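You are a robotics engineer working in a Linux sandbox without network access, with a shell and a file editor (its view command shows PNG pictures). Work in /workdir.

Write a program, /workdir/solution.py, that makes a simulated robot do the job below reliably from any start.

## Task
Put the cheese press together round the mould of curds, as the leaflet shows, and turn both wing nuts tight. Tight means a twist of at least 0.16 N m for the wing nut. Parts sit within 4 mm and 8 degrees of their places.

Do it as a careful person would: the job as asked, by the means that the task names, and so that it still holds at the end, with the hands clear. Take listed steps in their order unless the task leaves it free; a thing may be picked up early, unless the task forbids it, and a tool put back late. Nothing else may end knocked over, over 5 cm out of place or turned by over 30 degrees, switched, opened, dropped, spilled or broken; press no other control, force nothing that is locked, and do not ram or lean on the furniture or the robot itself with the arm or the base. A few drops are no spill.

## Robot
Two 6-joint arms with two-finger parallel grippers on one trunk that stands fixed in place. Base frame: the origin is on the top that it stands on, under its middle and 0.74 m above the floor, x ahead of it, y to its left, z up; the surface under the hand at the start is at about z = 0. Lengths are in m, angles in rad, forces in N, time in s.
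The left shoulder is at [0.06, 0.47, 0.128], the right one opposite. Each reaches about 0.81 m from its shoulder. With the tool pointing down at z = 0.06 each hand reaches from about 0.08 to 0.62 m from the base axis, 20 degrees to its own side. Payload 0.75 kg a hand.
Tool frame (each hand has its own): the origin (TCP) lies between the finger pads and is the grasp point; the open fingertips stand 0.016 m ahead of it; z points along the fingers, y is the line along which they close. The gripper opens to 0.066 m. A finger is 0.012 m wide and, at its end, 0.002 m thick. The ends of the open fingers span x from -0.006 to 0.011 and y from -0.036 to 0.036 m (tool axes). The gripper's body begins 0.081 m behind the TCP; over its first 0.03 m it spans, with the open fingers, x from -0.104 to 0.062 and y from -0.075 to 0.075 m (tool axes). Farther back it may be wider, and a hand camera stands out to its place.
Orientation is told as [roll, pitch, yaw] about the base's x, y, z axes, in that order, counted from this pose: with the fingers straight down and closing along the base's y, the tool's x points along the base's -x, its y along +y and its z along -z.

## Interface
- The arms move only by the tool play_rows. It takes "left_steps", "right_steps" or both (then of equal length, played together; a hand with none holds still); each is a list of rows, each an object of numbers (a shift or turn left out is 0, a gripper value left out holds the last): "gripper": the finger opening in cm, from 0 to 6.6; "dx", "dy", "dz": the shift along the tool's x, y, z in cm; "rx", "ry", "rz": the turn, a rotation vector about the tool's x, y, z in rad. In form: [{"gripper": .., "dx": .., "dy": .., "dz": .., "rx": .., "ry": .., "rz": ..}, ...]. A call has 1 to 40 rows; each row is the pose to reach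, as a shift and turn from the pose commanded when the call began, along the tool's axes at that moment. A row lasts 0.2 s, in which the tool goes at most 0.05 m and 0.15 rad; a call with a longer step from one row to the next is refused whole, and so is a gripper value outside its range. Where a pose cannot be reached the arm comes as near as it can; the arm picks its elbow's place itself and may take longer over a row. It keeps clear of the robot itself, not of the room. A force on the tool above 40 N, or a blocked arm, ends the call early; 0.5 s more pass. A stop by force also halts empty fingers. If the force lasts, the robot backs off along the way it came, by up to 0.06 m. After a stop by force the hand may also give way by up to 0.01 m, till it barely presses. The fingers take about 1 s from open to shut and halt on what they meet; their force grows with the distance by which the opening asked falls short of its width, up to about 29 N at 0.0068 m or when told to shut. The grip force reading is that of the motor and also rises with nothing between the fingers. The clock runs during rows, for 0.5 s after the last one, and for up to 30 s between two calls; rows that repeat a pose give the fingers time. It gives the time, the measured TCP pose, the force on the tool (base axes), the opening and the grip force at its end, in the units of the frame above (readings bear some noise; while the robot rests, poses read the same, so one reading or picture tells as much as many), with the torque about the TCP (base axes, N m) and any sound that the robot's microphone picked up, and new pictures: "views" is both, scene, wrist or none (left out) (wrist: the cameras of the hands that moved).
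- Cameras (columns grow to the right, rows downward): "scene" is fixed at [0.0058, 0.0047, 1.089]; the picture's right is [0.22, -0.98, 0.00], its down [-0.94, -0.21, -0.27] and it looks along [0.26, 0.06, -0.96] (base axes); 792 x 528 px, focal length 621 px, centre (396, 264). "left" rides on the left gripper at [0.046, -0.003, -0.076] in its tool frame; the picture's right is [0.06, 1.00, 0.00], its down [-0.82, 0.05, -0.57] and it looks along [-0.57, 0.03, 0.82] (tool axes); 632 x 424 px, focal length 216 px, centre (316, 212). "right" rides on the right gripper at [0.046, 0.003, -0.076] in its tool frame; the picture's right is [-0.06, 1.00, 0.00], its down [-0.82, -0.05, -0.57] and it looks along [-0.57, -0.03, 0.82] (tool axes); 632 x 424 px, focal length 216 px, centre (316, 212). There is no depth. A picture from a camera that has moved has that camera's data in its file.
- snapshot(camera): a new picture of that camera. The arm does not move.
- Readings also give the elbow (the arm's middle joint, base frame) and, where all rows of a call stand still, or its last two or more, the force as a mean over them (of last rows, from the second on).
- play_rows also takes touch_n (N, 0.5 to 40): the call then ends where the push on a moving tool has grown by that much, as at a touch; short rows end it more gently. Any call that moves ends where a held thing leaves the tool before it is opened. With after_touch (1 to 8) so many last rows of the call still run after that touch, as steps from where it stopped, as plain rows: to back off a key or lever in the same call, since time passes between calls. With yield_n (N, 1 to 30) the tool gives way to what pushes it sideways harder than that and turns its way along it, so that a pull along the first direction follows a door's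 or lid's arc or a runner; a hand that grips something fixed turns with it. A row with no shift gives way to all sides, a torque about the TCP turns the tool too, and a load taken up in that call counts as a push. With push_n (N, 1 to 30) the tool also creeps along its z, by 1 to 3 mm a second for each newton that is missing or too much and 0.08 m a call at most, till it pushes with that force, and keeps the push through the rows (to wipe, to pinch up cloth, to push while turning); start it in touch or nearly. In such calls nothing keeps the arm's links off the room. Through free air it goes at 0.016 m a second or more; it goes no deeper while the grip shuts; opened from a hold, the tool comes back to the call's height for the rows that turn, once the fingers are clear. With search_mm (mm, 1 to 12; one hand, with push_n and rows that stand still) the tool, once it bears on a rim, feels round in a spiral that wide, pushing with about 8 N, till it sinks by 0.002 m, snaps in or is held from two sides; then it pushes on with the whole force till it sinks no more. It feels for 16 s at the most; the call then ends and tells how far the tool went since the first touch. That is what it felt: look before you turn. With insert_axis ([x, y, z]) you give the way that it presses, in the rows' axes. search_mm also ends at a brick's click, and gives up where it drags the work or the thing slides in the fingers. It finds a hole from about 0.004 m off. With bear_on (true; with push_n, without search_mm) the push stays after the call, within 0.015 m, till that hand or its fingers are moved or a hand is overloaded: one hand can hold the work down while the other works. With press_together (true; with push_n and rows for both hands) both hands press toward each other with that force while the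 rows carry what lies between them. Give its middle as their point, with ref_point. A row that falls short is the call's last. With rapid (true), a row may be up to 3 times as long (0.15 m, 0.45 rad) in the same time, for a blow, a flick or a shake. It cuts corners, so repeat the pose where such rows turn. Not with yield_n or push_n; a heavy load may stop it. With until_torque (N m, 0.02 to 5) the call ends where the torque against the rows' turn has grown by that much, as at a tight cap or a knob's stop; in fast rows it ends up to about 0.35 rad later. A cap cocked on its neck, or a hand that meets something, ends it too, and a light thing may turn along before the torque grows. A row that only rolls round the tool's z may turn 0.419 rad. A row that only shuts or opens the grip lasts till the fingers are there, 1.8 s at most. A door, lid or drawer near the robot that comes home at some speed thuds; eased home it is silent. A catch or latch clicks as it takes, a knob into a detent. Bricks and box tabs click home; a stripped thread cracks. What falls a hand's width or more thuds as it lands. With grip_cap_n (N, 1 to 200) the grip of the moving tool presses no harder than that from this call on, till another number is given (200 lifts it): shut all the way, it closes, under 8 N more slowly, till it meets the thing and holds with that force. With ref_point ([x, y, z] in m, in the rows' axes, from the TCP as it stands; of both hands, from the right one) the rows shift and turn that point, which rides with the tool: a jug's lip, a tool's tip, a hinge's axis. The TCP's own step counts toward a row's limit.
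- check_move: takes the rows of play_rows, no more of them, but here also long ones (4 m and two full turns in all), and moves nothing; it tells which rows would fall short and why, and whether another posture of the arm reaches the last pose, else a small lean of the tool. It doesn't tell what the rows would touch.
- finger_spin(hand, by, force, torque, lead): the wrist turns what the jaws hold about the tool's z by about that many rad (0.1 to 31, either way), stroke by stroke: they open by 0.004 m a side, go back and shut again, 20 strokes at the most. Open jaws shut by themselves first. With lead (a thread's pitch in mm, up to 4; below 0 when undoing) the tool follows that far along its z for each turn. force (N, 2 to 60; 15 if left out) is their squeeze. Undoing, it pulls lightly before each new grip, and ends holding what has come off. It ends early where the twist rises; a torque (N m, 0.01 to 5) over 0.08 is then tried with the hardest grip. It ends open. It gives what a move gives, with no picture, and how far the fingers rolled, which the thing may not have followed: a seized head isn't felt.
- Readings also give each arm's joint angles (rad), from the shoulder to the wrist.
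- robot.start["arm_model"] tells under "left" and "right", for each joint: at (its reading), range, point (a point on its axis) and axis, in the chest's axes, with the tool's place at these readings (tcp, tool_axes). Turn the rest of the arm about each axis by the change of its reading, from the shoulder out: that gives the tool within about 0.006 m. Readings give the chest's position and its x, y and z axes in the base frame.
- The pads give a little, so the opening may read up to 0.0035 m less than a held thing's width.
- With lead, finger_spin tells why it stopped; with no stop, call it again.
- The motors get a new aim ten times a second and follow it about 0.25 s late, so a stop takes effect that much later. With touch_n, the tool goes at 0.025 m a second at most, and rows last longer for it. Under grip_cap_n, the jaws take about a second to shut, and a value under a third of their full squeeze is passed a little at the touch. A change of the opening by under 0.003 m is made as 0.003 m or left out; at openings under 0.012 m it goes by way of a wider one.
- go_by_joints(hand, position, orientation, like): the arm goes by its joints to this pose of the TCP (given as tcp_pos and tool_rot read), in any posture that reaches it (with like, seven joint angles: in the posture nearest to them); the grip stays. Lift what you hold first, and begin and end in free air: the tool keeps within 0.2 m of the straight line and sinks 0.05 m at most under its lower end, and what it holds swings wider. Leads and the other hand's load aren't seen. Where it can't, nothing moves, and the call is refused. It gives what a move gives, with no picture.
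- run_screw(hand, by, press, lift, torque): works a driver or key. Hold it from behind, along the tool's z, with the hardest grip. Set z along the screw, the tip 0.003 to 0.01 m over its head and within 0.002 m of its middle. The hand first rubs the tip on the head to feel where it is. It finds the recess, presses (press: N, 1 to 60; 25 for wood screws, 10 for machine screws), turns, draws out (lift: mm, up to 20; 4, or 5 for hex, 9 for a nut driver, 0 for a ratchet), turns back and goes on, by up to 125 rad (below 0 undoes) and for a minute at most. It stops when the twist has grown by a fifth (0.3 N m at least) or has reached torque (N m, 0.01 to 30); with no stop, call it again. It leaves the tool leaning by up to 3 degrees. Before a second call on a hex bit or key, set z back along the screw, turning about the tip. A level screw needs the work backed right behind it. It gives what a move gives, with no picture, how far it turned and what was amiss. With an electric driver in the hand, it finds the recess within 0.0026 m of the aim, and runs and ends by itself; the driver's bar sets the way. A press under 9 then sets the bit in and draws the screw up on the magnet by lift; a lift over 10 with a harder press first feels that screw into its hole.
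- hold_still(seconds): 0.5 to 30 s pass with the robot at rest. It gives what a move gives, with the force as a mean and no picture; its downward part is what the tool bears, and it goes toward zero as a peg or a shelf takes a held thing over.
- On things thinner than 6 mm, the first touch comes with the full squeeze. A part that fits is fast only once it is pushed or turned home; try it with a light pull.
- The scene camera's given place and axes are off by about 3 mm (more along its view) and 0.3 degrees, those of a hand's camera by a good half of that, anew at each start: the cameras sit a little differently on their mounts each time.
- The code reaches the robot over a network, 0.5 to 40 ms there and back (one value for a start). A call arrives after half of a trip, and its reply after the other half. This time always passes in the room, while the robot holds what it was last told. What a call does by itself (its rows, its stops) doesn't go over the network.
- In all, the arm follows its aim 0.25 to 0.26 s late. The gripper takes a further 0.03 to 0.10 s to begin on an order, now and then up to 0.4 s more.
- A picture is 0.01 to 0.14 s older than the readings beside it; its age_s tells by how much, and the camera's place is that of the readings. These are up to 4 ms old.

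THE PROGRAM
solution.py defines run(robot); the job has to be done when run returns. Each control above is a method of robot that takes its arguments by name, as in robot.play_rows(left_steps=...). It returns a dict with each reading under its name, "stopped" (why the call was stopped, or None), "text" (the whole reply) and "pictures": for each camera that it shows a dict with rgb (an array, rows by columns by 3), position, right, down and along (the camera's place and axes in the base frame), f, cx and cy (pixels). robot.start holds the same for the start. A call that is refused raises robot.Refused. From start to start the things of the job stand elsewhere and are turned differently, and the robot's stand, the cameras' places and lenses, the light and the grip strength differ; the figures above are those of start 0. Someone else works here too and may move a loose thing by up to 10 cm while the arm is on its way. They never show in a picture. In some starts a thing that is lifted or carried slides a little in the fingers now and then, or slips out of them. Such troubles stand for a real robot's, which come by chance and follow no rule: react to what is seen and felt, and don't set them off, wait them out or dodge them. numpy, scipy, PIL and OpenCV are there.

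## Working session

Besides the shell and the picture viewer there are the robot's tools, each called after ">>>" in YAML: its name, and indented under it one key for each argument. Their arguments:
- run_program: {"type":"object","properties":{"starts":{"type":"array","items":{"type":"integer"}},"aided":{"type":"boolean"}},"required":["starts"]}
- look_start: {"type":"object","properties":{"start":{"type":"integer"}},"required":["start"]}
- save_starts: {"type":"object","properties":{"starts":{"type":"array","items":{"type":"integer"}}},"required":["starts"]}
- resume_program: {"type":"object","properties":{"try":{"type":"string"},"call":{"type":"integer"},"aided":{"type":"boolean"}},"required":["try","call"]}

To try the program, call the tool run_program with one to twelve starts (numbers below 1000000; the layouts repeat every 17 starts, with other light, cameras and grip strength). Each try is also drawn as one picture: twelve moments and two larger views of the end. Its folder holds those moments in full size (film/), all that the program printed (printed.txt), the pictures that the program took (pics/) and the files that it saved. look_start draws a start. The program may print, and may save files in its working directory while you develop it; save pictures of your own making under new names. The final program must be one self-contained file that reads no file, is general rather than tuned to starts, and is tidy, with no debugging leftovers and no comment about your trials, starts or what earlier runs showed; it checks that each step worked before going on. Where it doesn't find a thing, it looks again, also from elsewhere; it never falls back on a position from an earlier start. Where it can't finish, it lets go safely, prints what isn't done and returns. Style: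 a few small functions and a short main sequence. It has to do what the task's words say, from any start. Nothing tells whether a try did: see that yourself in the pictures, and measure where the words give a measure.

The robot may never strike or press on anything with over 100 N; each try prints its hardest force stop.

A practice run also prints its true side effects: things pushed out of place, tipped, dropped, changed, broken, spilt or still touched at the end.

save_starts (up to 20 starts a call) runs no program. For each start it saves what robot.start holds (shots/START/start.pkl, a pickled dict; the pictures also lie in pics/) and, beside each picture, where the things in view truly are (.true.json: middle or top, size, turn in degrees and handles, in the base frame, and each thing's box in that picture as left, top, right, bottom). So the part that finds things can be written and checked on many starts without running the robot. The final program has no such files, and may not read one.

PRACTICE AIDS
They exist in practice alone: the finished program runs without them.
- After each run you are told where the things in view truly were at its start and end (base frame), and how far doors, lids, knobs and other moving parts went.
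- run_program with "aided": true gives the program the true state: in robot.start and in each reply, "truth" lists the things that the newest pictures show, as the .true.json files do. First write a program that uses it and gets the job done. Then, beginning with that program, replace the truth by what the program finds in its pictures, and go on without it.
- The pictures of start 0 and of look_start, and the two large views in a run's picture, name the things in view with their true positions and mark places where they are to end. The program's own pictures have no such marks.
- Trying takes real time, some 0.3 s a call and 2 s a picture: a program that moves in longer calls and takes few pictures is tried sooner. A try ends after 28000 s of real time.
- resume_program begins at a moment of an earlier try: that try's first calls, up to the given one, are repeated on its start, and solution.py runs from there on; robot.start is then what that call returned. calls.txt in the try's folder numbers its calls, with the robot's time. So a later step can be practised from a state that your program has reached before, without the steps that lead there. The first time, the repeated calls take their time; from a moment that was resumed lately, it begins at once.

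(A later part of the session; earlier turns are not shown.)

```bash
cd /workdir && cat src/h_handle.py
```

```text
# ---------------------------------------------------------------- planning how to carry a part

TILTS = (0, 12, 22, 32, 42, 52, 65, 78, -15, -30, -45, -55, -70)
LYING_TILTS = (0, 18, -18, 35, -35, 42, -42, 50, -50)
HOVER = 0.035
OWN_ROOM = 0.117  # the robot may refuse to bring a hand nearer than this to the axis of its arm's foot
HUB = 15.4 * MM
Carry = namedtuple("Carry", "cost arm grip start end")


class Grip:
    """A way to hold a part, given in degrees and mm: the hand's tilt, the jaws' direction and place on the part,
    how low the fingertips go, how much of the fingers bears on it, its width there and the opening beforehand.
    All that is told for the part as it rests when it is taken.  It still holds with the jaws wider by spare."""

    def __init__(self, tilt, direction, x, y, low, depth, width, opening, bank=0, rest=STANDING, spare=4):
        height = low + depth / 2 * np.cos(tilt * DEG) + 4.9 * abs(np.sin(tilt * DEG))
        R = turn(X * bank * DEG) @ turn(-Y * tilt * DEG) @ DOWN
        on_part = inv(rest) @ upright([0, 0, 0], direction * DEG) @ pose(np.array([x, y, height]) * MM, R)
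        self.T = on_part @ pose(np.array([-PAD_X, 0, depth / 2 - 16]) * MM)
        self.cost, self.lean = abs(x) / 80, lean(rest)
        self.width, self.spare, self.opening = width * MM, spare * MM, opening * MM
        self.beyond = 3 * MM if low < 1 else 0  # fingertips that have to reach the table feel for it


def tilted(*ways, tilts=TILTS):
    return [Grip(tilt, *numbers) for tilt in tilts for numbers in ways]


def lengthwise(towards_top, low, depth, width, opening, rest):
    """Grips across a lying part, that far from its middle, with the hand tilted along it."""
    ways = [(side * 90, -side * towards_top, 0, low, depth, width, opening, 0, rest) for side in (1, -1)]
    return tilted(*ways, tilts=LYING_TILTS)


def by_a_wing(rest, tilts):
    """Grips across the width of either wing of a lying nut; across both wings it would roll out of the jaws."""
    ways = []
    for side, flip in itertools.product((1, -1), (0, np.pi)):
        middle, tip = apply(rest, np.array([[side * 15.6, 0, 16.5], [side * 20.1, 0, 25.4]]) * MM)
        direction = bearing(tip - middle) + flip
        x, y, _ = turn(-Z * direction) @ middle / MM
        ways.append((direction / DEG, x, y, 0.5, 10, 10.3, 26, 0, rest))
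    return tilted(*ways, tilts=tilts)


# The grips with which each part is fitted.  A nut is held by its hub, on the wrist's axis, so that it can be turned.
GRIPS = {
    "tray": tilted(*((0, 0, side * 61.2, 3.5, 9, 3, 24, -side * 4.5) for side in (1, -1))),
    "dish": tilted(*((0, 0, side * 54.3, 12.5, 9.5, 3.5, 24) for side in (1, -1))),
    "mould": tilted(*((0, 0, side * 50.2, 56, 14, 3, 24) for side in (1, -1))),
    "follower": tilted((0, 0, 0, 14, 15, 26, 48)),
    "block": tilted((0, 0, 0, 15, 18, 48, 66)),
    "bar": tilted(*((0, x, 0, 5, 15, 36, 48) for x in (0, -25, 25, -55, 55))),
    "gauge": tilted((0, 0, 0, 52, 16, 8, 30), (90, 0, 0, 52, 16, 24, 44))
    + lengthwise(22, 0.5, 8, 24, 44, FLAT) + lengthwise(22, 8, 16, 8, 30, ON_EDGE),
    "spring": tilted((0, 0, 0, 14, 16, 19, 36)),
    "collar": tilted((0, 0, 0, 1, 7, 25, 42)),
    "nut": [Grip(0, 0, -PAD_X, 0, 3.5, 7.3, HUB / MM, 36)],
}
# More grips, for righting or shifting a part that does not stand as it will on the press.
TABLE_GRIPS = {
    "block": lengthwise(7, 15, 18, 48, 66, on_side(24, 34))
    + tilted((0, 0, 0, 15, 18, 48, 66, 0, end_over_end(34)), tilts=LYING_TILTS),
    "spring": lengthwise(7, 2, 15, 19, 36, on_side(9.5, 30)),
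    "nut": by_a_wing(LYING, LYING_TILTS) + by_a_wing(TIPPED, LYING_TILTS[:3])
    + tilted(*((90 - side * 90, 0, side * 5.3, 0.5, 10, 11.8, 32, 0, LYING, 9) for side in (1, -1)), tilts=LYING_TILTS),
}
# For shifting a nut that stands where no upright hand gets at it: by its hub, or across both of its wings.
SLANTED_GRIPS = tilted(*((direction, 0, 0, 2, 8, HUB / MM, 40) for direction in (0, -25, 25)), (90, 0, 0, 6, 14, 40.2, 58),
                       tilts=(22, -22, 42, -42))


def loose_grips(part):
    """All grips with which a part may be carried from one place on the table to another."""
    stands = part.kind == "nut" and lean(part.T) < 45 * DEG
    return GRIPS[part.kind] + TABLE_GRIPS.get(part.kind, []) + (SLANTED_GRIPS if stands else [])


def turns(kind, fitted=False):
    """The turns about its own axis that make no difference to a loose or a fitted part."""
    step = 15 if kind in ROUND or (kind == "nut" and fitted) else 180
    return [upright([0, 0, 0], angle * DEG) for angle in range(0, 360, step)]


def best_hold(arm, obstacles, hands, opening, rise):
    """The cost of the best of some hand poses from which the hand can also rise that far, and that pose."""
    slants = [0.6 * (np.pi - lean(hand)) ** 2 + 0.25 * (hand[2, 0] > 0.1) for hand in hands]
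    strains = [max(arm.strain(hand), arm.strain(moved(hand, Z * rise))) + slant for hand, slant in zip(hands, slants)]
    best = (np.inf, None)
    for n in np.argsort(strains):
        if strains[n] >= best[0]:
            break
        bodies = [arm.body(moved(hands[n], Z * rise * share), opening, False) for share in (0, 0.5, 1)]
        bulk = [body[:len(HAND_SKIN)] for body in bodies]
        room = min(*map(obstacles.distance, bulk), bulk[0][:, 2].min())
        to_foot = norm((bodies[0] - arm.shoulder).clip([-1, -1, 0]), axis=1).min()
        cost = strains[n] + 0.01 / max(room, 1e-6) + 120 * max(0, OWN_ROOM - to_foot)
        if room > 0.005 and cost < best[0] and bodies[0][:, 2].min() > 0 and min(map(obstacles.distance, bodies)) > 0.0015:
            best = (cost, hands[n])
    return best


def holds(room, part, T, rise=HOVER, fitted=False, among=None):
    """For each arm and grip that can hold a part at pose T, the cost and the hand's pose."""
    nest = [p for p in room.parts if fitted and (part.kind, p.kind) in (("dish", "tray"), ("follower", "mould"))]
    obstacles, found = Obstacles(room.fixed + room.things(part, *nest), table=False), {}
    grips = GRIPS[part.kind] if fitted else loose_grips(part)
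    for arm, grip in itertools.product(room.arms, grips) if among is None else among:
        cost, hand = best_hold(arm, obstacles, [T @ twist @ grip.T for twist in turns(part.kind, fitted)], grip.opening, rise)
        if hand is not None:
            found[arm, grip] = cost + grip.cost + room.failed.count((arm, grip)), hand
    return found


def pick_holds(room, part, T, among=None):
    """The holds with which a part that rests on the table at pose T can be picked up."""
    among = among or itertools.product(room.arms, loose_grips(part))
    return holds(room, part, T, among=[(arm, grip) for arm, grip in among if abs(grip.lean - lean(T)) < 10 * DEG])


def carries(starts, ends):
    """The ways to carry a part between two places, given its holds at both; the best first."""
    found = [Carry(starts[key][0] + 1.5 * ends[key][0], *key, starts[key][1], ends[key][1]) for key in starts if key in ends]
    return sorted(found, key=lambda carry: carry.cost)


def free_places(room, part):
    """Poses in which a part may rest on bare table, well clear of everything."""
    obstacles = Obstacles(room.fixed + room.things(part), table=False)
    rests = [rest for guise in GUISES[part.kind] if not guise.stand for rest in guise.rests][:2]
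    patch = np.vstack([ring(20 + share * part.size / MM, 0) for share in (0, 0.25, 0.5)]) * MM
    for n in range(3000):
        x, y, yaw = room.random.uniform([0.05, -0.38, -np.pi], [0.48, 0.38, np.pi])
        T = upright([x, y, 0], yaw) @ rests[n % len(rests)]
        table = sample(room.scene.likeness("table"), room.scene.project(patch + [x, y, 0])[0][None])
        if (table > 0.05).mean() > 0.93 and obstacles.distance(apply(T, part.skin)) > 0.035:
            yield T


def stopovers(room, part, ends):
    """The holds for putting a part down on the table where it can be taken anew and go on to these ends."""
    places = ((T, carries(pick_holds(room, part, T, ends), ends)) for T in itertools.islice(free_places(room, part), 400))
    found = {}
    for T, onward in itertools.islice(((T, onward) for T, onward in places if onward), 60 if part.kind == "nut" else 12):
        for key, (cost, hand) in holds(room, part, T).items():
            if key not in found or cost + onward[0].cost < found[key][0]:
                found[key] = cost + onward[0].cost, hand
    return found


def has_way(room, part, carry, rise):
    """Whether the arm can get to a part, with a little to spare towards its own foot, and carry it on."""
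    arm, above = carry.arm, moved(carry.start, Z * HOVER)
    spare = 4 * MM * unit((arm.shoulder - above[:3, 3]) * [1, 1, 0])
    way = room.route(arm, arm.hand, above, carry.grip.opening)
    if not (way and arm.accepts(way + [moved(above, spare), moved(carry.start, spare)], carry.grip.opening)):
        return False
    arm.held, arm.grasp, before = part, inv(carry.start) @ part.T, part.T
    way = room.route(arm, above, moved(carry.end, Z * rise), carry.grip.width)
    arm.held, part.T = None, before
    return bool(way)


def plan_carry(room, part, starts, ends, rise):
    """The best next carry of a part, and whether it goes all the way; otherwise it ends on the table."""
    for stops in range(3):
        for carry in carries(starts, ends)[:8]:
            if has_way(room, part, carry, HOVER if stops else rise):
                return carry, not stops
        ends = stopovers(room, part, ends)
    raise Setback("no way is found to bring the %s to its place" % part.kind)


# ---------------------------------------------------------------- picking up and putting down

IN_HAND = np.array([2 * MM] * 3 + [3 * DEG] * 3)


def in_hand(room, arm):
    """Checks by the hand's own camera how the part lies in the fingers; a clear change is taken over."""
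    part, view = arm.held, arm.look()
    others = room.things(part)
    as_taken = refine([view], [Fit(part.shape, part.T, IN_HAND)], others)
    fit = locate(view, part.shape, part.T, IN_HAND, 14, others)
    note("in hand", arm, view, part, fit, level=2)
    if fit.weakest > 0.5 and fit.support > as_taken.support + 0.08:
        arm.grasp = inv(arm.hand) @ part.adopted(fit.T)


def check_grip(arm, width, name, spare=4 * MM):
    say("gap", arm.gap, width, level=2)
    if not 0.95 * width - 2 * MM < arm.gap < width + spare:
        raise Setback("the %s is not in the fingers as it should be" % name)


def reach_round(arm, part, hand, grip):
    """Lowers the open fingers round a part, to that hand pose."""
    arm.settle(moved(hand, Z * 0.018), 1.2 * MM)
    left = arm.sink(moved(hand, -Z * grip.beyond), 3 * MM) - grip.beyond
    if left > 4.5 * MM:
        raise Setback("the fingers do not get round the %s" % part.kind)
    if grip.beyond:
        arm.relax()
    arm.settle(moved(hand, Z * max(left, -grip.beyond)), 0.7 * MM, tries=5)
    say("at grasp", mm(change(arm.hand, hand)), level=2)


def take(arm, part, hand, grip, rise=HOVER):
    """Grips a part with the hand at that pose, and lifts it."""
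    reach_round(arm, part, hand, grip)
    arm.grasp = inv(arm.hand) @ part.T
    arm.grasp[1, 3] = (inv(hand) @ part.T)[1, 3]
    arm.set_gap(0.0)
    check_grip(arm, grip.width, part.kind, grip.spare)
    arm.held = part
    arm.go(moved(arm.hand, Z * rise), 0.01)
    check_grip(arm, grip.width, part.kind, grip.spare)


def pick(room, part, carry):
    """Takes a part off the table."""
    arm, on_part = carry.arm, inv(part.T) @ carry.start
    room.travel(arm, moved(carry.start, Z * HOVER), carry.grip.opening)
    for _ in range(2):
        if not pin_down(room, arm.look(), part) or abs(lean(part.T @ on_part) - lean(carry.start)) > 10 * DEG:
            raise Setback("the %s does not lie as it did" % part.kind)
        arm.go(moved(part.T @ on_part, Z * 0.02))
    part.origin, room.handled = part.T, part.kind
    take(arm, part, part.T @ on_part, carry.grip)


def let_go(arm, rise=HOVER):
    """Opens the fingers and takes them up and away."""
    arm.relax()
    arm.held = None
    arm.set_gap(min(OPEN, arm.gap + 0.014))
    arm.go(moved(arm.hand, Z * rise), 0.01)


def shake_off(arm):
    """Lets go of a nut with a twitch of the jaws, as its wings may be wedged on a finger, and feels that it is gone."""
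    nut, twitch = arm.held, 5 * MM
    let_go(arm, twitch)
    arm.set_gap(arm.gap - twitch)
    arm.go(moved(arm.hand, Z * (HOVER - twitch)), 0.01)
    arm.set_gap(0.0)
    if arm.gap > SHUT:
        arm.held = nut
        raise Setback("the nut clings to the fingers")


def set_down(room, arm, T):
    """Puts the held part down on the table at pose T."""
    part, hand = arm.held, T @ inv(arm.grasp)
    room.travel(arm, moved(hand, Z * HOVER))
    arm.go(moved(hand, Z * 0.012))
    arm.sink(moved(hand, -Z * 0.003), 2 * MM)
    part.T, part.checked = T, False
    (shake_off if part.kind == "nut" else let_go)(arm)


def put_aside(room, arm):
    """Puts the held part back where it came from, or else on any free place; it may have slid up between the fingers."""
    part, slid_up = arm.held, 7 * MM * Z
    room.park(arm.other)
    obstacles = Obstacles(room.fixed + room.things(part), table=False)
    for T in itertools.chain([part.origin], itertools.islice(free_places(room, part), 100)):
        hands = [moved(T @ twist @ inv(arm.grasp), slid_up) for twist in turns(part.kind)]
        hand = best_hold(arm, obstacles, hands, arm.gap + 0.014, HOVER)[1]
        if hand is not None and room.route(arm, arm.hand, moved(hand, Z * HOVER - slid_up), arm.gap):
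            return set_down(room, arm, moved(hand, -slid_up) @ arm.grasp)
    raise Setback("there is nowhere to put the %s down" % part.kind)


# ---------------------------------------------------------------- measuring on the press

SHAKE = np.repeat([3 * MM, 0.6 * DEG], 3)
ROUGH = np.array([4 * MM, 4 * MM, 3 * MM, 0.8 * DEG, 0.8 * DEG, 2 * DEG])
SEATED = np.array([1.2 * MM, 1.2 * MM, 0.5 * MM, 0.3 * DEG, 0.3 * DEG, 0.3 * DEG])
CARRIED = np.array([2.5 * MM, 2.5 * MM, 2 * MM, 1.2 * DEG, 1.2 * DEG, 1.5 * DEG])


def telling(room, camera, part):
    """What a camera would learn about where a part is relative to the base, as an information matrix."""
    own, base = (Outline(camera, p.shape, p.T, room.things(p)).linearise(camera, p.T)[1] for p in (part, room.base))
    shift, eye = own[:, :3], np.vstack([own[:, 6:], base[:, 6:]])
    coupled = shift.T @ own[:, 6:]
    information = shift.T @ shift - coupled @ inv(eye.T @ eye + np.diag((2 * SHAKE) ** -2)) @ coupled.T
    ray = unit(part.T[:3, 3] - camera.T[:3, 3])
    across = np.eye(3) - np.outer(ray, ray)
    return across @ information @ across / 9 * (len(base) > 110)


def lookout(room, arm, part, known):
    """Moves an arm to where its camera adds most to what is known about a part's place, unless it is there."""
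    def doubt(T):
        return np.trace(inv(known + telling(room, Camera(arm.lens, T @ arm.mount, arm.hiders(T)), part))[:2, :2])

    point, near = apply(part.T, part.skin.mean(0)) - 0.02 * Z, 0.11 + 0.4 * part.size
    poses = itertools.islice(viewpoints(room, arm, point, (0.1, 1.0), (near, near + 0.18)), 30)
    options, present = sorted(((doubt(T), T) for T in poses), key=lambda option: option[0]), doubt(arm.hand)
    say("   lookout", len(options), "now %.1f" % (present ** .5 * 1e3), np.array([d for d, _ in options[:4]]) ** .5 * 1e3, level=2)
    room.travel_to_any(arm, [T for doubt, T in options[:8] if doubt < 0.8 * present])


def press_view(room, arm, part, slack):
    """A look at the press near a part, with the camera's pose made to agree with it; None if it does not show.

    Where the press shows farther from its known place than the slack allows, that place is corrected.
    """
    frame = [p for p in room.fitted() if p.kind in FRAME]
    view, others, pivot = arm.look(), room.things(*frame), pose(apply(inv(room.base.T), part.T[:3, 3]))
    shape, expected, fits = joined(frame, pivot), room.base.T @ pivot, []
    for reach in (0, 20, 45):
        fits.append(locate(view, shape, locate(view, shape, expected, ROUGH, reach, others).T, ROUGH, 0, others))
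        if fits[-1].support > 0.82:
            break
    fit = max(fits, key=lambda fit: fit.support)
    say("   press in view", arm.side, slack, mm(change(expected, fit.T)), "%.2f/%.2f/%d" % (fit.support, fit.weakest, fit.count), len(fits), level=2)
    if fit.support < 0.6 or fit.count < 110:
        return None
    if has_moved(expected, fit.T, slack):
        room.move_base(levelled(fit.T, pivot[2, 3]) @ inv(pivot))
    view.T = room.base.T @ pivot @ inv(fit.T) @ view.T
    return view


def press_views(room, part):
    """Views of a part on or over the press: from the hand that holds it, and from two sides by the free arms."""
    room.things()
    free = sorted((arm for arm in room.arms if not arm.held), key=lambda arm: norm((arm.hand - part.T)[:3, 3]))
    own = [press_view(room, arm, part, 0) for arm in room.arms if arm.held]
    views = [(view, inv(room.base.T) @ view.T) for view in own if view]
    wanted, known = len(views) + 2, np.diag(CARRIED[:3] ** -2)
    for arm in (free * 4)[:4]:
        lookout(room, arm, part, known)
        known = known + telling(room, Camera(arm.lens, arm.hand @ arm.mount, arm.hiders(arm.hand)), part)
        if view := press_view(room, arm, part, 2):
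            views.append((view, inv(room.base.T) @ view.T))
        if len(views) == wanted:
            for view, on_base in views:
                view.T = room.base.T @ on_base
            return [view for view, _ in views]
    raise Setback("the base does not show where it should be")


def carried_fit(room, views, part):
    """The best fit of a part in several views; if the first is its own hand's, that tells little of its distance."""
    ray, others, fits = unit((part.T - views[0].T)[:3, 3]), room.things(part), []
    for farther in (0, -7 * MM, 7 * MM) if any(arm.held is part for arm in room.arms) else (0,):
        fit = Fit(part.shape, moved(part.T, farther * ray), CARRIED)
        search(views, fit, others)
        fits.append(refine(views, [fit], others))
    return max(fits, key=lambda fit: fit.support + 0.04 * (fit is fits[0]))


def measure(room, part, least):
    """Finds how a part lies on or over the base, and the stack under it; tells whether that much of it showed."""
    views = press_views(room, part)
    parts = [p for p in room.fitted() if p is not part]
    fits = [Fit(p.shape, p.T, SEATED * (1e-3 if p is room.base else 1)) for p in parts] + [carried_fit(room, views, part)]
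    for p, fit in zip(parts[1:], fits[1:]):
        search(views, fit, room.things(p))
    refine(views, fits, room.things(*parts, part), shake=SHAKE)
    note_all(room, views, parts + [part], fits)
    for p, fit in zip(parts, fits):
        if p.kind in STACK and fit.weakest > 0.55 and fit.count > 150:
            p.seat = levelled(inv(room.base.T) @ p.adopted(fit.T), p.seat[2, 3])
    room.move_base(room.base.T)
    if fits[-1].support < least:
        return False
    part.T = part.adopted(fits[-1].T)
    for arm in room.arms:
        if arm.held is part:
            arm.grasp = inv(arm.hand) @ part.T
    return True


# ---------------------------------------------------------------- fitting a part

PECKS = [np.zeros(3), *ring(1.8, 0)[::4] * MM]


def lower(arm, entry, seated):
    """Lowers the held part through the hand poses at its guide's entry and at its seat; tells whether it got there.

    Wherever it comes to bear too soon, it is lifted a little and tried beside that spot.
    """
    depth, above = entry[2, 3] - seated[2, 3], 0.004
    for shift in PECKS:
        arm.settle(moved(entry, shift + Z * above), 0.7 * MM)
        left = arm.sink(moved(entry, shift - Z * 0.006), 1.5 * MM) + depth - 0.006
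        if left < depth - 0.005:
            left = arm.sink(moved(seated, shift - Z * MM), 3 * MM) - MM
        say("   peck", shift[:2] * 1e3, "left %.1f" % (left * 1e3))
        if left < min(7.5 * MM, depth / 2):
            return True
        above = left - depth + 0.004
    return False


def holds_fast(arm):
    """Whether what the hand grips withstands a light pull upwards."""
    arm.relax()
    start, edges, rises = arm.hand, arm.edges, []
    for _ in range(2):
        arm.steer(moved(start, Z * 4.5 * MM))
        rises.append(arm.hand[2, 3] - start[2, 3])
        say("   pull", (arm.hand - start)[:3, 3] * 1e3, arm.force)
    arm.edges = edges
    return max(rises) < 3.3 * MM


def start_thread(arm, entry, seated):
    """Sets the held nut on its rod and turns it, here and there, till the thread holds it; tells whether it does."""
    for shift in PECKS:
        arm.settle(moved(entry, shift + Z * 0.004), 0.5 * MM)
        arm.sink(moved(seated, shift - Z * 0.005), 1 * MM)
        say("   peck", shift[:2] * 1e3, "left %.1f" % (5 - arm.miss(seated)[2] * 1e3), arm.force)
        start = arm.aim[5]
        arm.roll(min(start, 0.3))
        arm.roll(arm.aim[5] + 2.4)
        say("   rolled", arm.force, arm.torque)
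        if holds_fast(arm):
            return True
        arm.roll(start)
    return False


def lined_up(room, arm, planned, place, height):
    """The hand pose near the planned one that holds the part over a place on the base, at that height."""
    T = inv(room.base.T) @ planned @ arm.grasp
    yaw = bearing(T[:, 0]) - (wrap(bearing(T[:, 0]), np.pi) if arm.held.kind in ("bar", "gauge") else 0)
    return room.base.T @ upright([*place[:2, 3], height], yaw) @ inv(arm.grasp)


def insert(room, arm, planned, step):
    """Brings the held part to its seat."""
    part, guide = arm.held, next(part for part in room.fitted() if part.kind == step.guide)

    def at(height, place=None):
        return lined_up(room, arm, planned, guide.seat @ step.seat if place is None else place, height)

    room.begun = part, step
    room.travel(arm, at(step.entry + HOVER))
    for _ in range(4):
        in_hand(room, arm)
        arm.go(at(step.entry + 0.012))
        arm.settle(at(step.entry + 0.009), 1.5 * MM)
        if measure(room, part, 0.4):
            report(room, arm)
            if part.kind == "nut":
                room.park(arm.other)
            if (start_thread if part.kind == "nut" else lower)(arm, at(step.entry), at(step.seat[2, 3], step.seat)):
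                return
        room.things()
        arm.go(moved(arm.hand, Z * (step.entry + 0.025 - part.T[2, 3])), 0.01)
    raise Setback("the %s does not go in" % part.kind)


def on_seat(room, part, step):
    """The pose on the base at a step's seat, turned as the part is."""
    return upright(step.seat[:3, 3], bearing((inv(room.base.T) @ part.T)[:, 0]))


def count_as_fitted(room, part, seat):
    part.seat, room.begun = seat, None
    room.move_base(room.base.T)


def put_in(room, carry, step):
    """Seats the held part and lets go of it."""
    insert(room, carry.arm, carry.end, step)
    if step.kind != "nut":
        check_grip(carry.arm, carry.grip.width, step.kind)
    room.things()
    let_go(carry.arm)


def rise_at(step):
    return step.entry - step.seat[2, 3] + HOVER


def seat_again(room, part, step):
    """Takes a part that sits badly on the press and seats it again."""
    starts, ends = (holds(room, part, T, rise_at(step), True) for T in (part.T, room.base.T @ step.seat))
    for carry in carries(starts, ends)[:6]:
        room.park(carry.arm.other)
        if room.route(carry.arm, carry.arm.hand, moved(carry.start, Z * HOVER), OPEN):
            room.travel(carry.arm, moved(carry.start, Z * HOVER), carry.grip.opening)
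            take(carry.arm, part, carry.start, carry.grip, rise_at(step))
            return put_in(room, carry._replace(end=carry.start), step)
    raise Setback("the %s cannot be taken again" % part.kind)


def check_seat(room, part, step):
    """Looks at a part that was let go over its seat, and sees to it that it sits well."""
    room.parts += [] if part in room.parts else [part]
    for within in (2.5 * MM, 3.2 * MM, 4 * MM):
        part.T = room.base.T @ on_seat(room, part, step)
        if not (measure(room, part, 0.55) or measure(room, part, 0.5)):
            room.parts.remove(part)
            raise Setback("the %s does not show where it was put" % part.kind)
        report(room, None, part)
        T = inv(room.base.T) @ part.T
        off = change(step.seat, T)
        if part.kind == "nut" or (norm(off[:2]) < within and abs(off[2]) < 3.5 * MM and lean(T) < 5 * DEG):
            return count_as_fitted(room, part, levelled(T, step.seat[2, 3]) if part.kind in STACK else on_seat(room, part, step))
        seat_again(room, part, step)
    raise Setback("the %s does not sit in its place" % part.kind)
```

```bash
cd /workdir && cat src/k_main.py src/i_nuts.py; ls; ls -d */ | tail -20
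```

```text
# ---------------------------------------------------------------- the job

Step = namedtuple("Step", "kind guide seat entry")
# The leaflet's order: each part, what guides it, where it sits on the base (x, z) and the height from which it is guided (mm).
STEPS = [[Step(kind, guide, pose([x * MM, 0, z * MM]), entry * MM) for x in xs] for kind, guide, xs, z, entry in (
    ("tray", "base", [0], 30, 38), ("dish", "base", [0], 33, 43), ("mould", "dish", [0], 38, 55),
    ("follower", "mould", [0], 86, 108), ("block", "follower", [0], 98, 116), ("bar", "base", [0], 132, 199.2),
    ("gauge", "bar", [0], 132, 152), ("spring", "base", [88, -88], 152, 199.2),
    ("collar", "base", [88, -88], 182, 199.2), ("nut", "base", [88, -88], 198, 199.2))]


def is_done(room, step):
    return any(part.kind == step.kind and norm(part.seat[:2, 3] - step.seat[:2, 3]) < 0.03 for part in room.fitted())


def choose(room, parts, steps):
    """Pairs the loose parts with the open steps; returns the easiest pair and the part's holds at both places."""
    seats = [room.base.T @ step.seat for step in steps]
    starts = {part: pick_holds(room, part, part.T) for part in parts}
    ends = [holds(room, parts[0], seat, rise_at(step), True) for seat, step in zip(seats, steps)]

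    def cost(pair):
        part, n = pair
        return min([carry.cost for carry in carries(starts[part], ends[n])] + [30 + norm((part.T - seats[n])[:2, 3])])

    pairings = [list(zip(parts, order)) for order in itertools.permutations(range(len(steps)), len(parts))]
    part, n = min(min(pairings, key=lambda pairs: sum(map(cost, pairs))), key=cost)
    return part, steps[n], starts[part], ends[n]


def fetch(room, parts, steps):
    """Carries one of the parts to its seat; one that no grip takes all the way is put down elsewhere first."""
    room.park(*room.arms)
    part, step, starts, ends = choose(room, parts, steps)
    carry, all_the_way = plan_carry(room, part, starts, ends, rise_at(step))
    note_plan(part, carry, all_the_way)
    rest = carry.end @ inv(carry.start) @ part.T
    room.begun = None
    room.failed.append((carry.arm, carry.grip))
    pick(room, part, carry)
    if not all_the_way:
        set_down(room, carry.arm, rest)
    else:
        put_in(room, carry, step)
        if part.kind == "nut":
            count_as_fitted(room, part, on_seat(room, part, step))
        else:
            check_seat(room, part, step)
    room.failed.pop()


def fit_parts(room, steps):
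    """Fits the parts of one kind.  One that was lost on its way and is not on the table may be on its seat."""
    kind = steps[0].kind
    for _ in range(4 * len(steps)):
        if not (steps := [step for step in steps if not is_done(room, step)]):
            return
        look_round(room)
        parts = find(room, kind)
        if room.begun and missing(room, kind):
            check_seat(room, *room.begun)
        elif parts:
            fetch(room, parts, steps)
        else:
            raise Setback("no %s can be found" % kind)
        checkpoint(room, kind)
    raise Setback("the %s does not get to its place" % kind)


def start_nuts(room):
    """Starts both nuts on their rods, for which a hand has to be able to stand upright over each."""
    slide_press(room, out_of_reach, 0.02)
    fit_parts(room, STEPS[-1])


def get_ready(room):
    """Lifts both hands out of the way and finds where their cameras sit."""
    for arm in room.arms:
        inwards = unit((arm.shoulder - arm.hand[:3, 3]) * [1, 1, 0])
        arm.nudge(np.clip(0.275 - arm.hand[2, 3], 0.01, 0.055) * (Z + 0.75 * inwards))
        arm.reset(arm.posed(PARKED))
        arm.find_mount([arm.lens, arm.picture()])


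def make_safe(room):
    """Draws the hands back from whatever they were doing, and puts down a loose part that is still held."""
    readings = room.robot.hold_still(seconds=1)
    for arm in sorted(room.arms, key=lambda arm: arm.held is not None):
        arm.take(readings)
        room.things()
        part = arm.held
        over_press = part and norm((part.T - room.base.T)[:2, 3]) < 0.11
        on_rod = over_press and part.kind == "nut" and part.T[2, 3] < ROD_TOP + 0.01
        if part and arm.gap > SHUT and not (on_rod and holds_fast(arm)):
            arm.nudge(Z * np.clip(ROD_TOP + 0.03 - part.T[2, 3], MM, ROD_TOP if over_press else 0.02))
            arm.reset(arm.hand)
            put_aside(room, arm)
            room.begun = None
        elif not arm.parked:
            room.parts, arm.held = [p for p in room.parts if p is not part], None
            arm.set_gap(min(OPEN, arm.gap + 0.014))
            back = -0.03 * arm.hand[:3, 2]
            room_behind = Obstacles(room.fixed, table=False).distance(arm.body(moved(arm.hand, back), OPEN)) > 0.012
            arm.nudge(Z * 0.015 + back * room_behind)
            arm.reset(arm.hand)


def clear_off(room):
    make_safe(room)
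    room.park(*room.arms)


def persist(room, action, *arguments):
    """Tries an action till it works, ten times at most; tells whether it did."""
    for attempt in range(10):
        try:
            if attempt:
                make_safe(room)
            action(room, *arguments)
            checkpoint(room, action.__name__)
            return True
        except (Setback, room.robot.Refused, ValueError) as setback:
            print("Setback:", setback)
            note_setback(room)
    return False


JOBS = [("clear the view", get_ready), ("find the base", survey), ("find the parts", take_stock),
        *(("fit the %s%s" % (steps[0].kind, "s" * (len(steps) - 1)), fit_parts, steps) for steps in STEPS[:-1]),
        ("start the wing nuts", start_nuts), ("centre the mould", centre_mould), ("tighten the wing nuts", tighten),
        ("leave the press where it stood", slide_press, out_of_place, 0.037)]


def run(robot):
    room, left = Room(robot), JOBS.copy()
    while left and persist(room, *left[0][1:]):
        left.pop(0)
    if not persist(room, clear_off):
        left.append(("take the hands clear", clear_off))
    print("Not done: " + ", ".join(job[0] for job in left) if left else "The press is put together and both wing nuts are tight.")
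# ---------------------------------------------------------------- turning the wing nuts

ON_ROD = np.array([0.7 * MM, 0.7 * MM, 1.5 * MM, 0.3 * DEG, 0.3 * DEG, 6 * DEG])
PITCH, LOWEST = 1.25 * MM, 190.3 * MM
WIDE, ROLL_END = 0.056, 1.6
TIGHT = 0.27  # N m over the wrist's friction: the 0.16 N m asked for, and a margin for the reading's scatter


def over_nut(arm, nut):
    """The hand pose that takes a nut by its hub from above, with the wrist wound back."""
    hands = [nut.T @ twist @ GRIPS["nut"][0].T for twist in turns("nut")]
    return min(hands, key=lambda T: abs(arm.solve(T)[5] - (ROLL_END - np.pi + 0.4)))


def see_nut(room, arm, nut):
    """Finds the press, and how a nut is turned on it, by a look from the hand; the nut is in doubt till it is felt."""
    view = press_view(room, arm, nut, 0)
    if not view:
        raise Setback("the press does not show where it should be")
    others = room.things(nut)
    fits = [locate(view, nut.shape, moved(nut.T, spin=Z * yaw * DEG), ON_ROD, 0, others) for yaw in range(-90, 90, 10)]
    fit = max(fits, key=lambda fit: fit.support)
    note("nut", arm, view, nut, fit, level=2)
    room.doubted = nut
    if fit.support < 0.45:
        raise Setback("a wing nut does not show where it should be")
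    nut.seat = moved(nut.seat, spin=Z * change(nut.T, fit.T)[5])
    room.move_base(room.base.T)


def stroke(room, arm, nut):
    """Turns a nut on by about half a turn, or till it is tight; tells whether it is."""
    arm.roll(arm.solve(over_nut(arm, nut))[5])
    arm.settle(over_nut(arm, nut), 0.7 * MM)
    arm.set_gap(0.0)
    check_grip(arm, HUB, "wing nut")
    room.doubted = None
    start, twist = arm.q[5], 0
    while arm.aim[5] < ROLL_END and twist < TIGHT:
        arm.roll(arm.aim[5] + (0.26 if twist < 0.07 else 0.08))
        arm.twists.append(abs(arm.torque[2]))
        twist = arm.twists[-1] - np.median(arm.twists)
    turned = arm.q[5] - start
    nut.seat = moved(nut.seat, -Z * min(PITCH * turned / (2 * np.pi), nut.seat[2, 3] - LOWEST), -Z * turned)
    room.move_base(room.base.T)
    say("   z %.1f gap %.1f" % (nut.T[2, 3] * 1e3, arm.gap * 1e3), np.array(arm.twists[-8:]), arm.force.round(), level=1 + (twist < 0.1))
    arm.relax()
    arm.set_gap(WIDE)
    return twist >= TIGHT


def turn_nut(room, nut, strokes):
    """Turns a nut on by that many strokes at most; tells whether it is tight."""
    look_round(room)
    arm = min(room.arms, key=lambda arm: norm((arm.shoulder - nut.T[:3, 3])[:2]))
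    room.travel(arm, moved(over_nut(arm, nut), Z * 0.027), WIDE)
    see_nut(room, arm, nut)
    arm.settle(moved(over_nut(arm, nut), Z * 0.02), 1.5 * MM)
    arm.sink(over_nut(arm, nut), 3 * MM)
    for _ in range(strokes):
        see_nut(room, arm, nut)
        say("      true", np.round(true_rel(room, nut), 0) if true_rel(room, nut) is not None else None, "base", mm(change(room.home, room.base.T))[[0, 1, 5]].round(1), true_stack(room), level=2)
        if tight := stroke(room, arm, nut):
            break
    arm.go(moved(arm.hand, Z * 0.027), 0.01)
    return tight


def seek_fallen(room, nut):
    """Searches the table for a nut that was missed on its rod; it counts as fitted only if it is not there."""
    room.parts = [part for part in room.parts if part is not nut]
    look_round(room)
    if not find(room, "nut"):
        room.parts.append(nut)
        room.move_base(room.base.T)
    room.doubted = None


def tighten(room):
    """Turns both nuts down by turns, so that the bar stays level, and then tries each once more."""
    if room.doubted:
        seek_fallen(room, room.doubted)
    slide_press(room, out_of_reach, 0.027)
    fit_parts(room, STEPS[-1])
    nuts = sorted((part for part in room.fitted() if part.kind == "nut"), key=lambda nut: -nut.seat[2, 3])
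    for strokes in (7, 12, 3):
        tight = [turn_nut(room, nut, strokes) for nut in nuts]
        checkpoint(room, "round")
    if not all(tight):
        raise Setback("the wing nuts do not come tight")


an1.py
an10.py
an11.py
an12.py
an13.py
an14.py
an15.py
an16.py
an17.py
an18.py
an19.py
an2.py
an20.py
an21.py
an22.py
an3.py
an30.py
an31.py
an32.py
an33.pkl
an33.py
an34.py
an35.py
an36.py
an37.py
an38.py
an39.py
an4.py
an40.py
an41.py
an42.py
an43.py
an44.py
an45.py
an46.py
an47.py
an48.py
an49.py
an5.py
an50.py
an51.py
an52.py
an53.py
an54.py
an55.py
an56.py
an57.py
an58.py
an6.py
an7.py
an8.py
an9.py
bound.pkl
build.sh
cent.pkl
clean_048.py
clean_053.py
clean_056.py
clean_063.py
clean_065.py
dbg.py
dev
e1.py
ed.py
final.py
fit11.pkl
fit16.pkl
fit3.pkl
fit4.pkl
fit5.pkl
lay.py
lg.sh
lib.py
mk.sh
nutviews.pkl
pecks.py
pics
pics.py
runs
sheet.py
shots
show.py
solution.py
src
src_033
src_034
src_037
src_038
src_043
src_048
src_051
src_052
src_053
src_056
src_063
stack.py
start0
t1.py
t2.py
t20.py
t21.py
t22.py
t23.py
t24.py
t25.py
t26.py
t27.py
t28.py
t29.py
t3.py
t30.py
t31.py
t32.py
t33.py
t34.py
t35.py
t36.py
t37.py
t38.py
t39.py
t4.py
t40.py
t41.py
t42.py
t43.py
t44.py
t45.py
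t46.py
t47.out
t47.py
t48.py
t49.py
t5.py
t60.py
t61.py
v
when.py
dev/
pics/
runs/
shots/
src/
src_033/
src_034/
src_037/
src_038/
src_043/
src_048/
src_051/
src_052/
src_053/
src_056/
src_063/
start0/
v/
```

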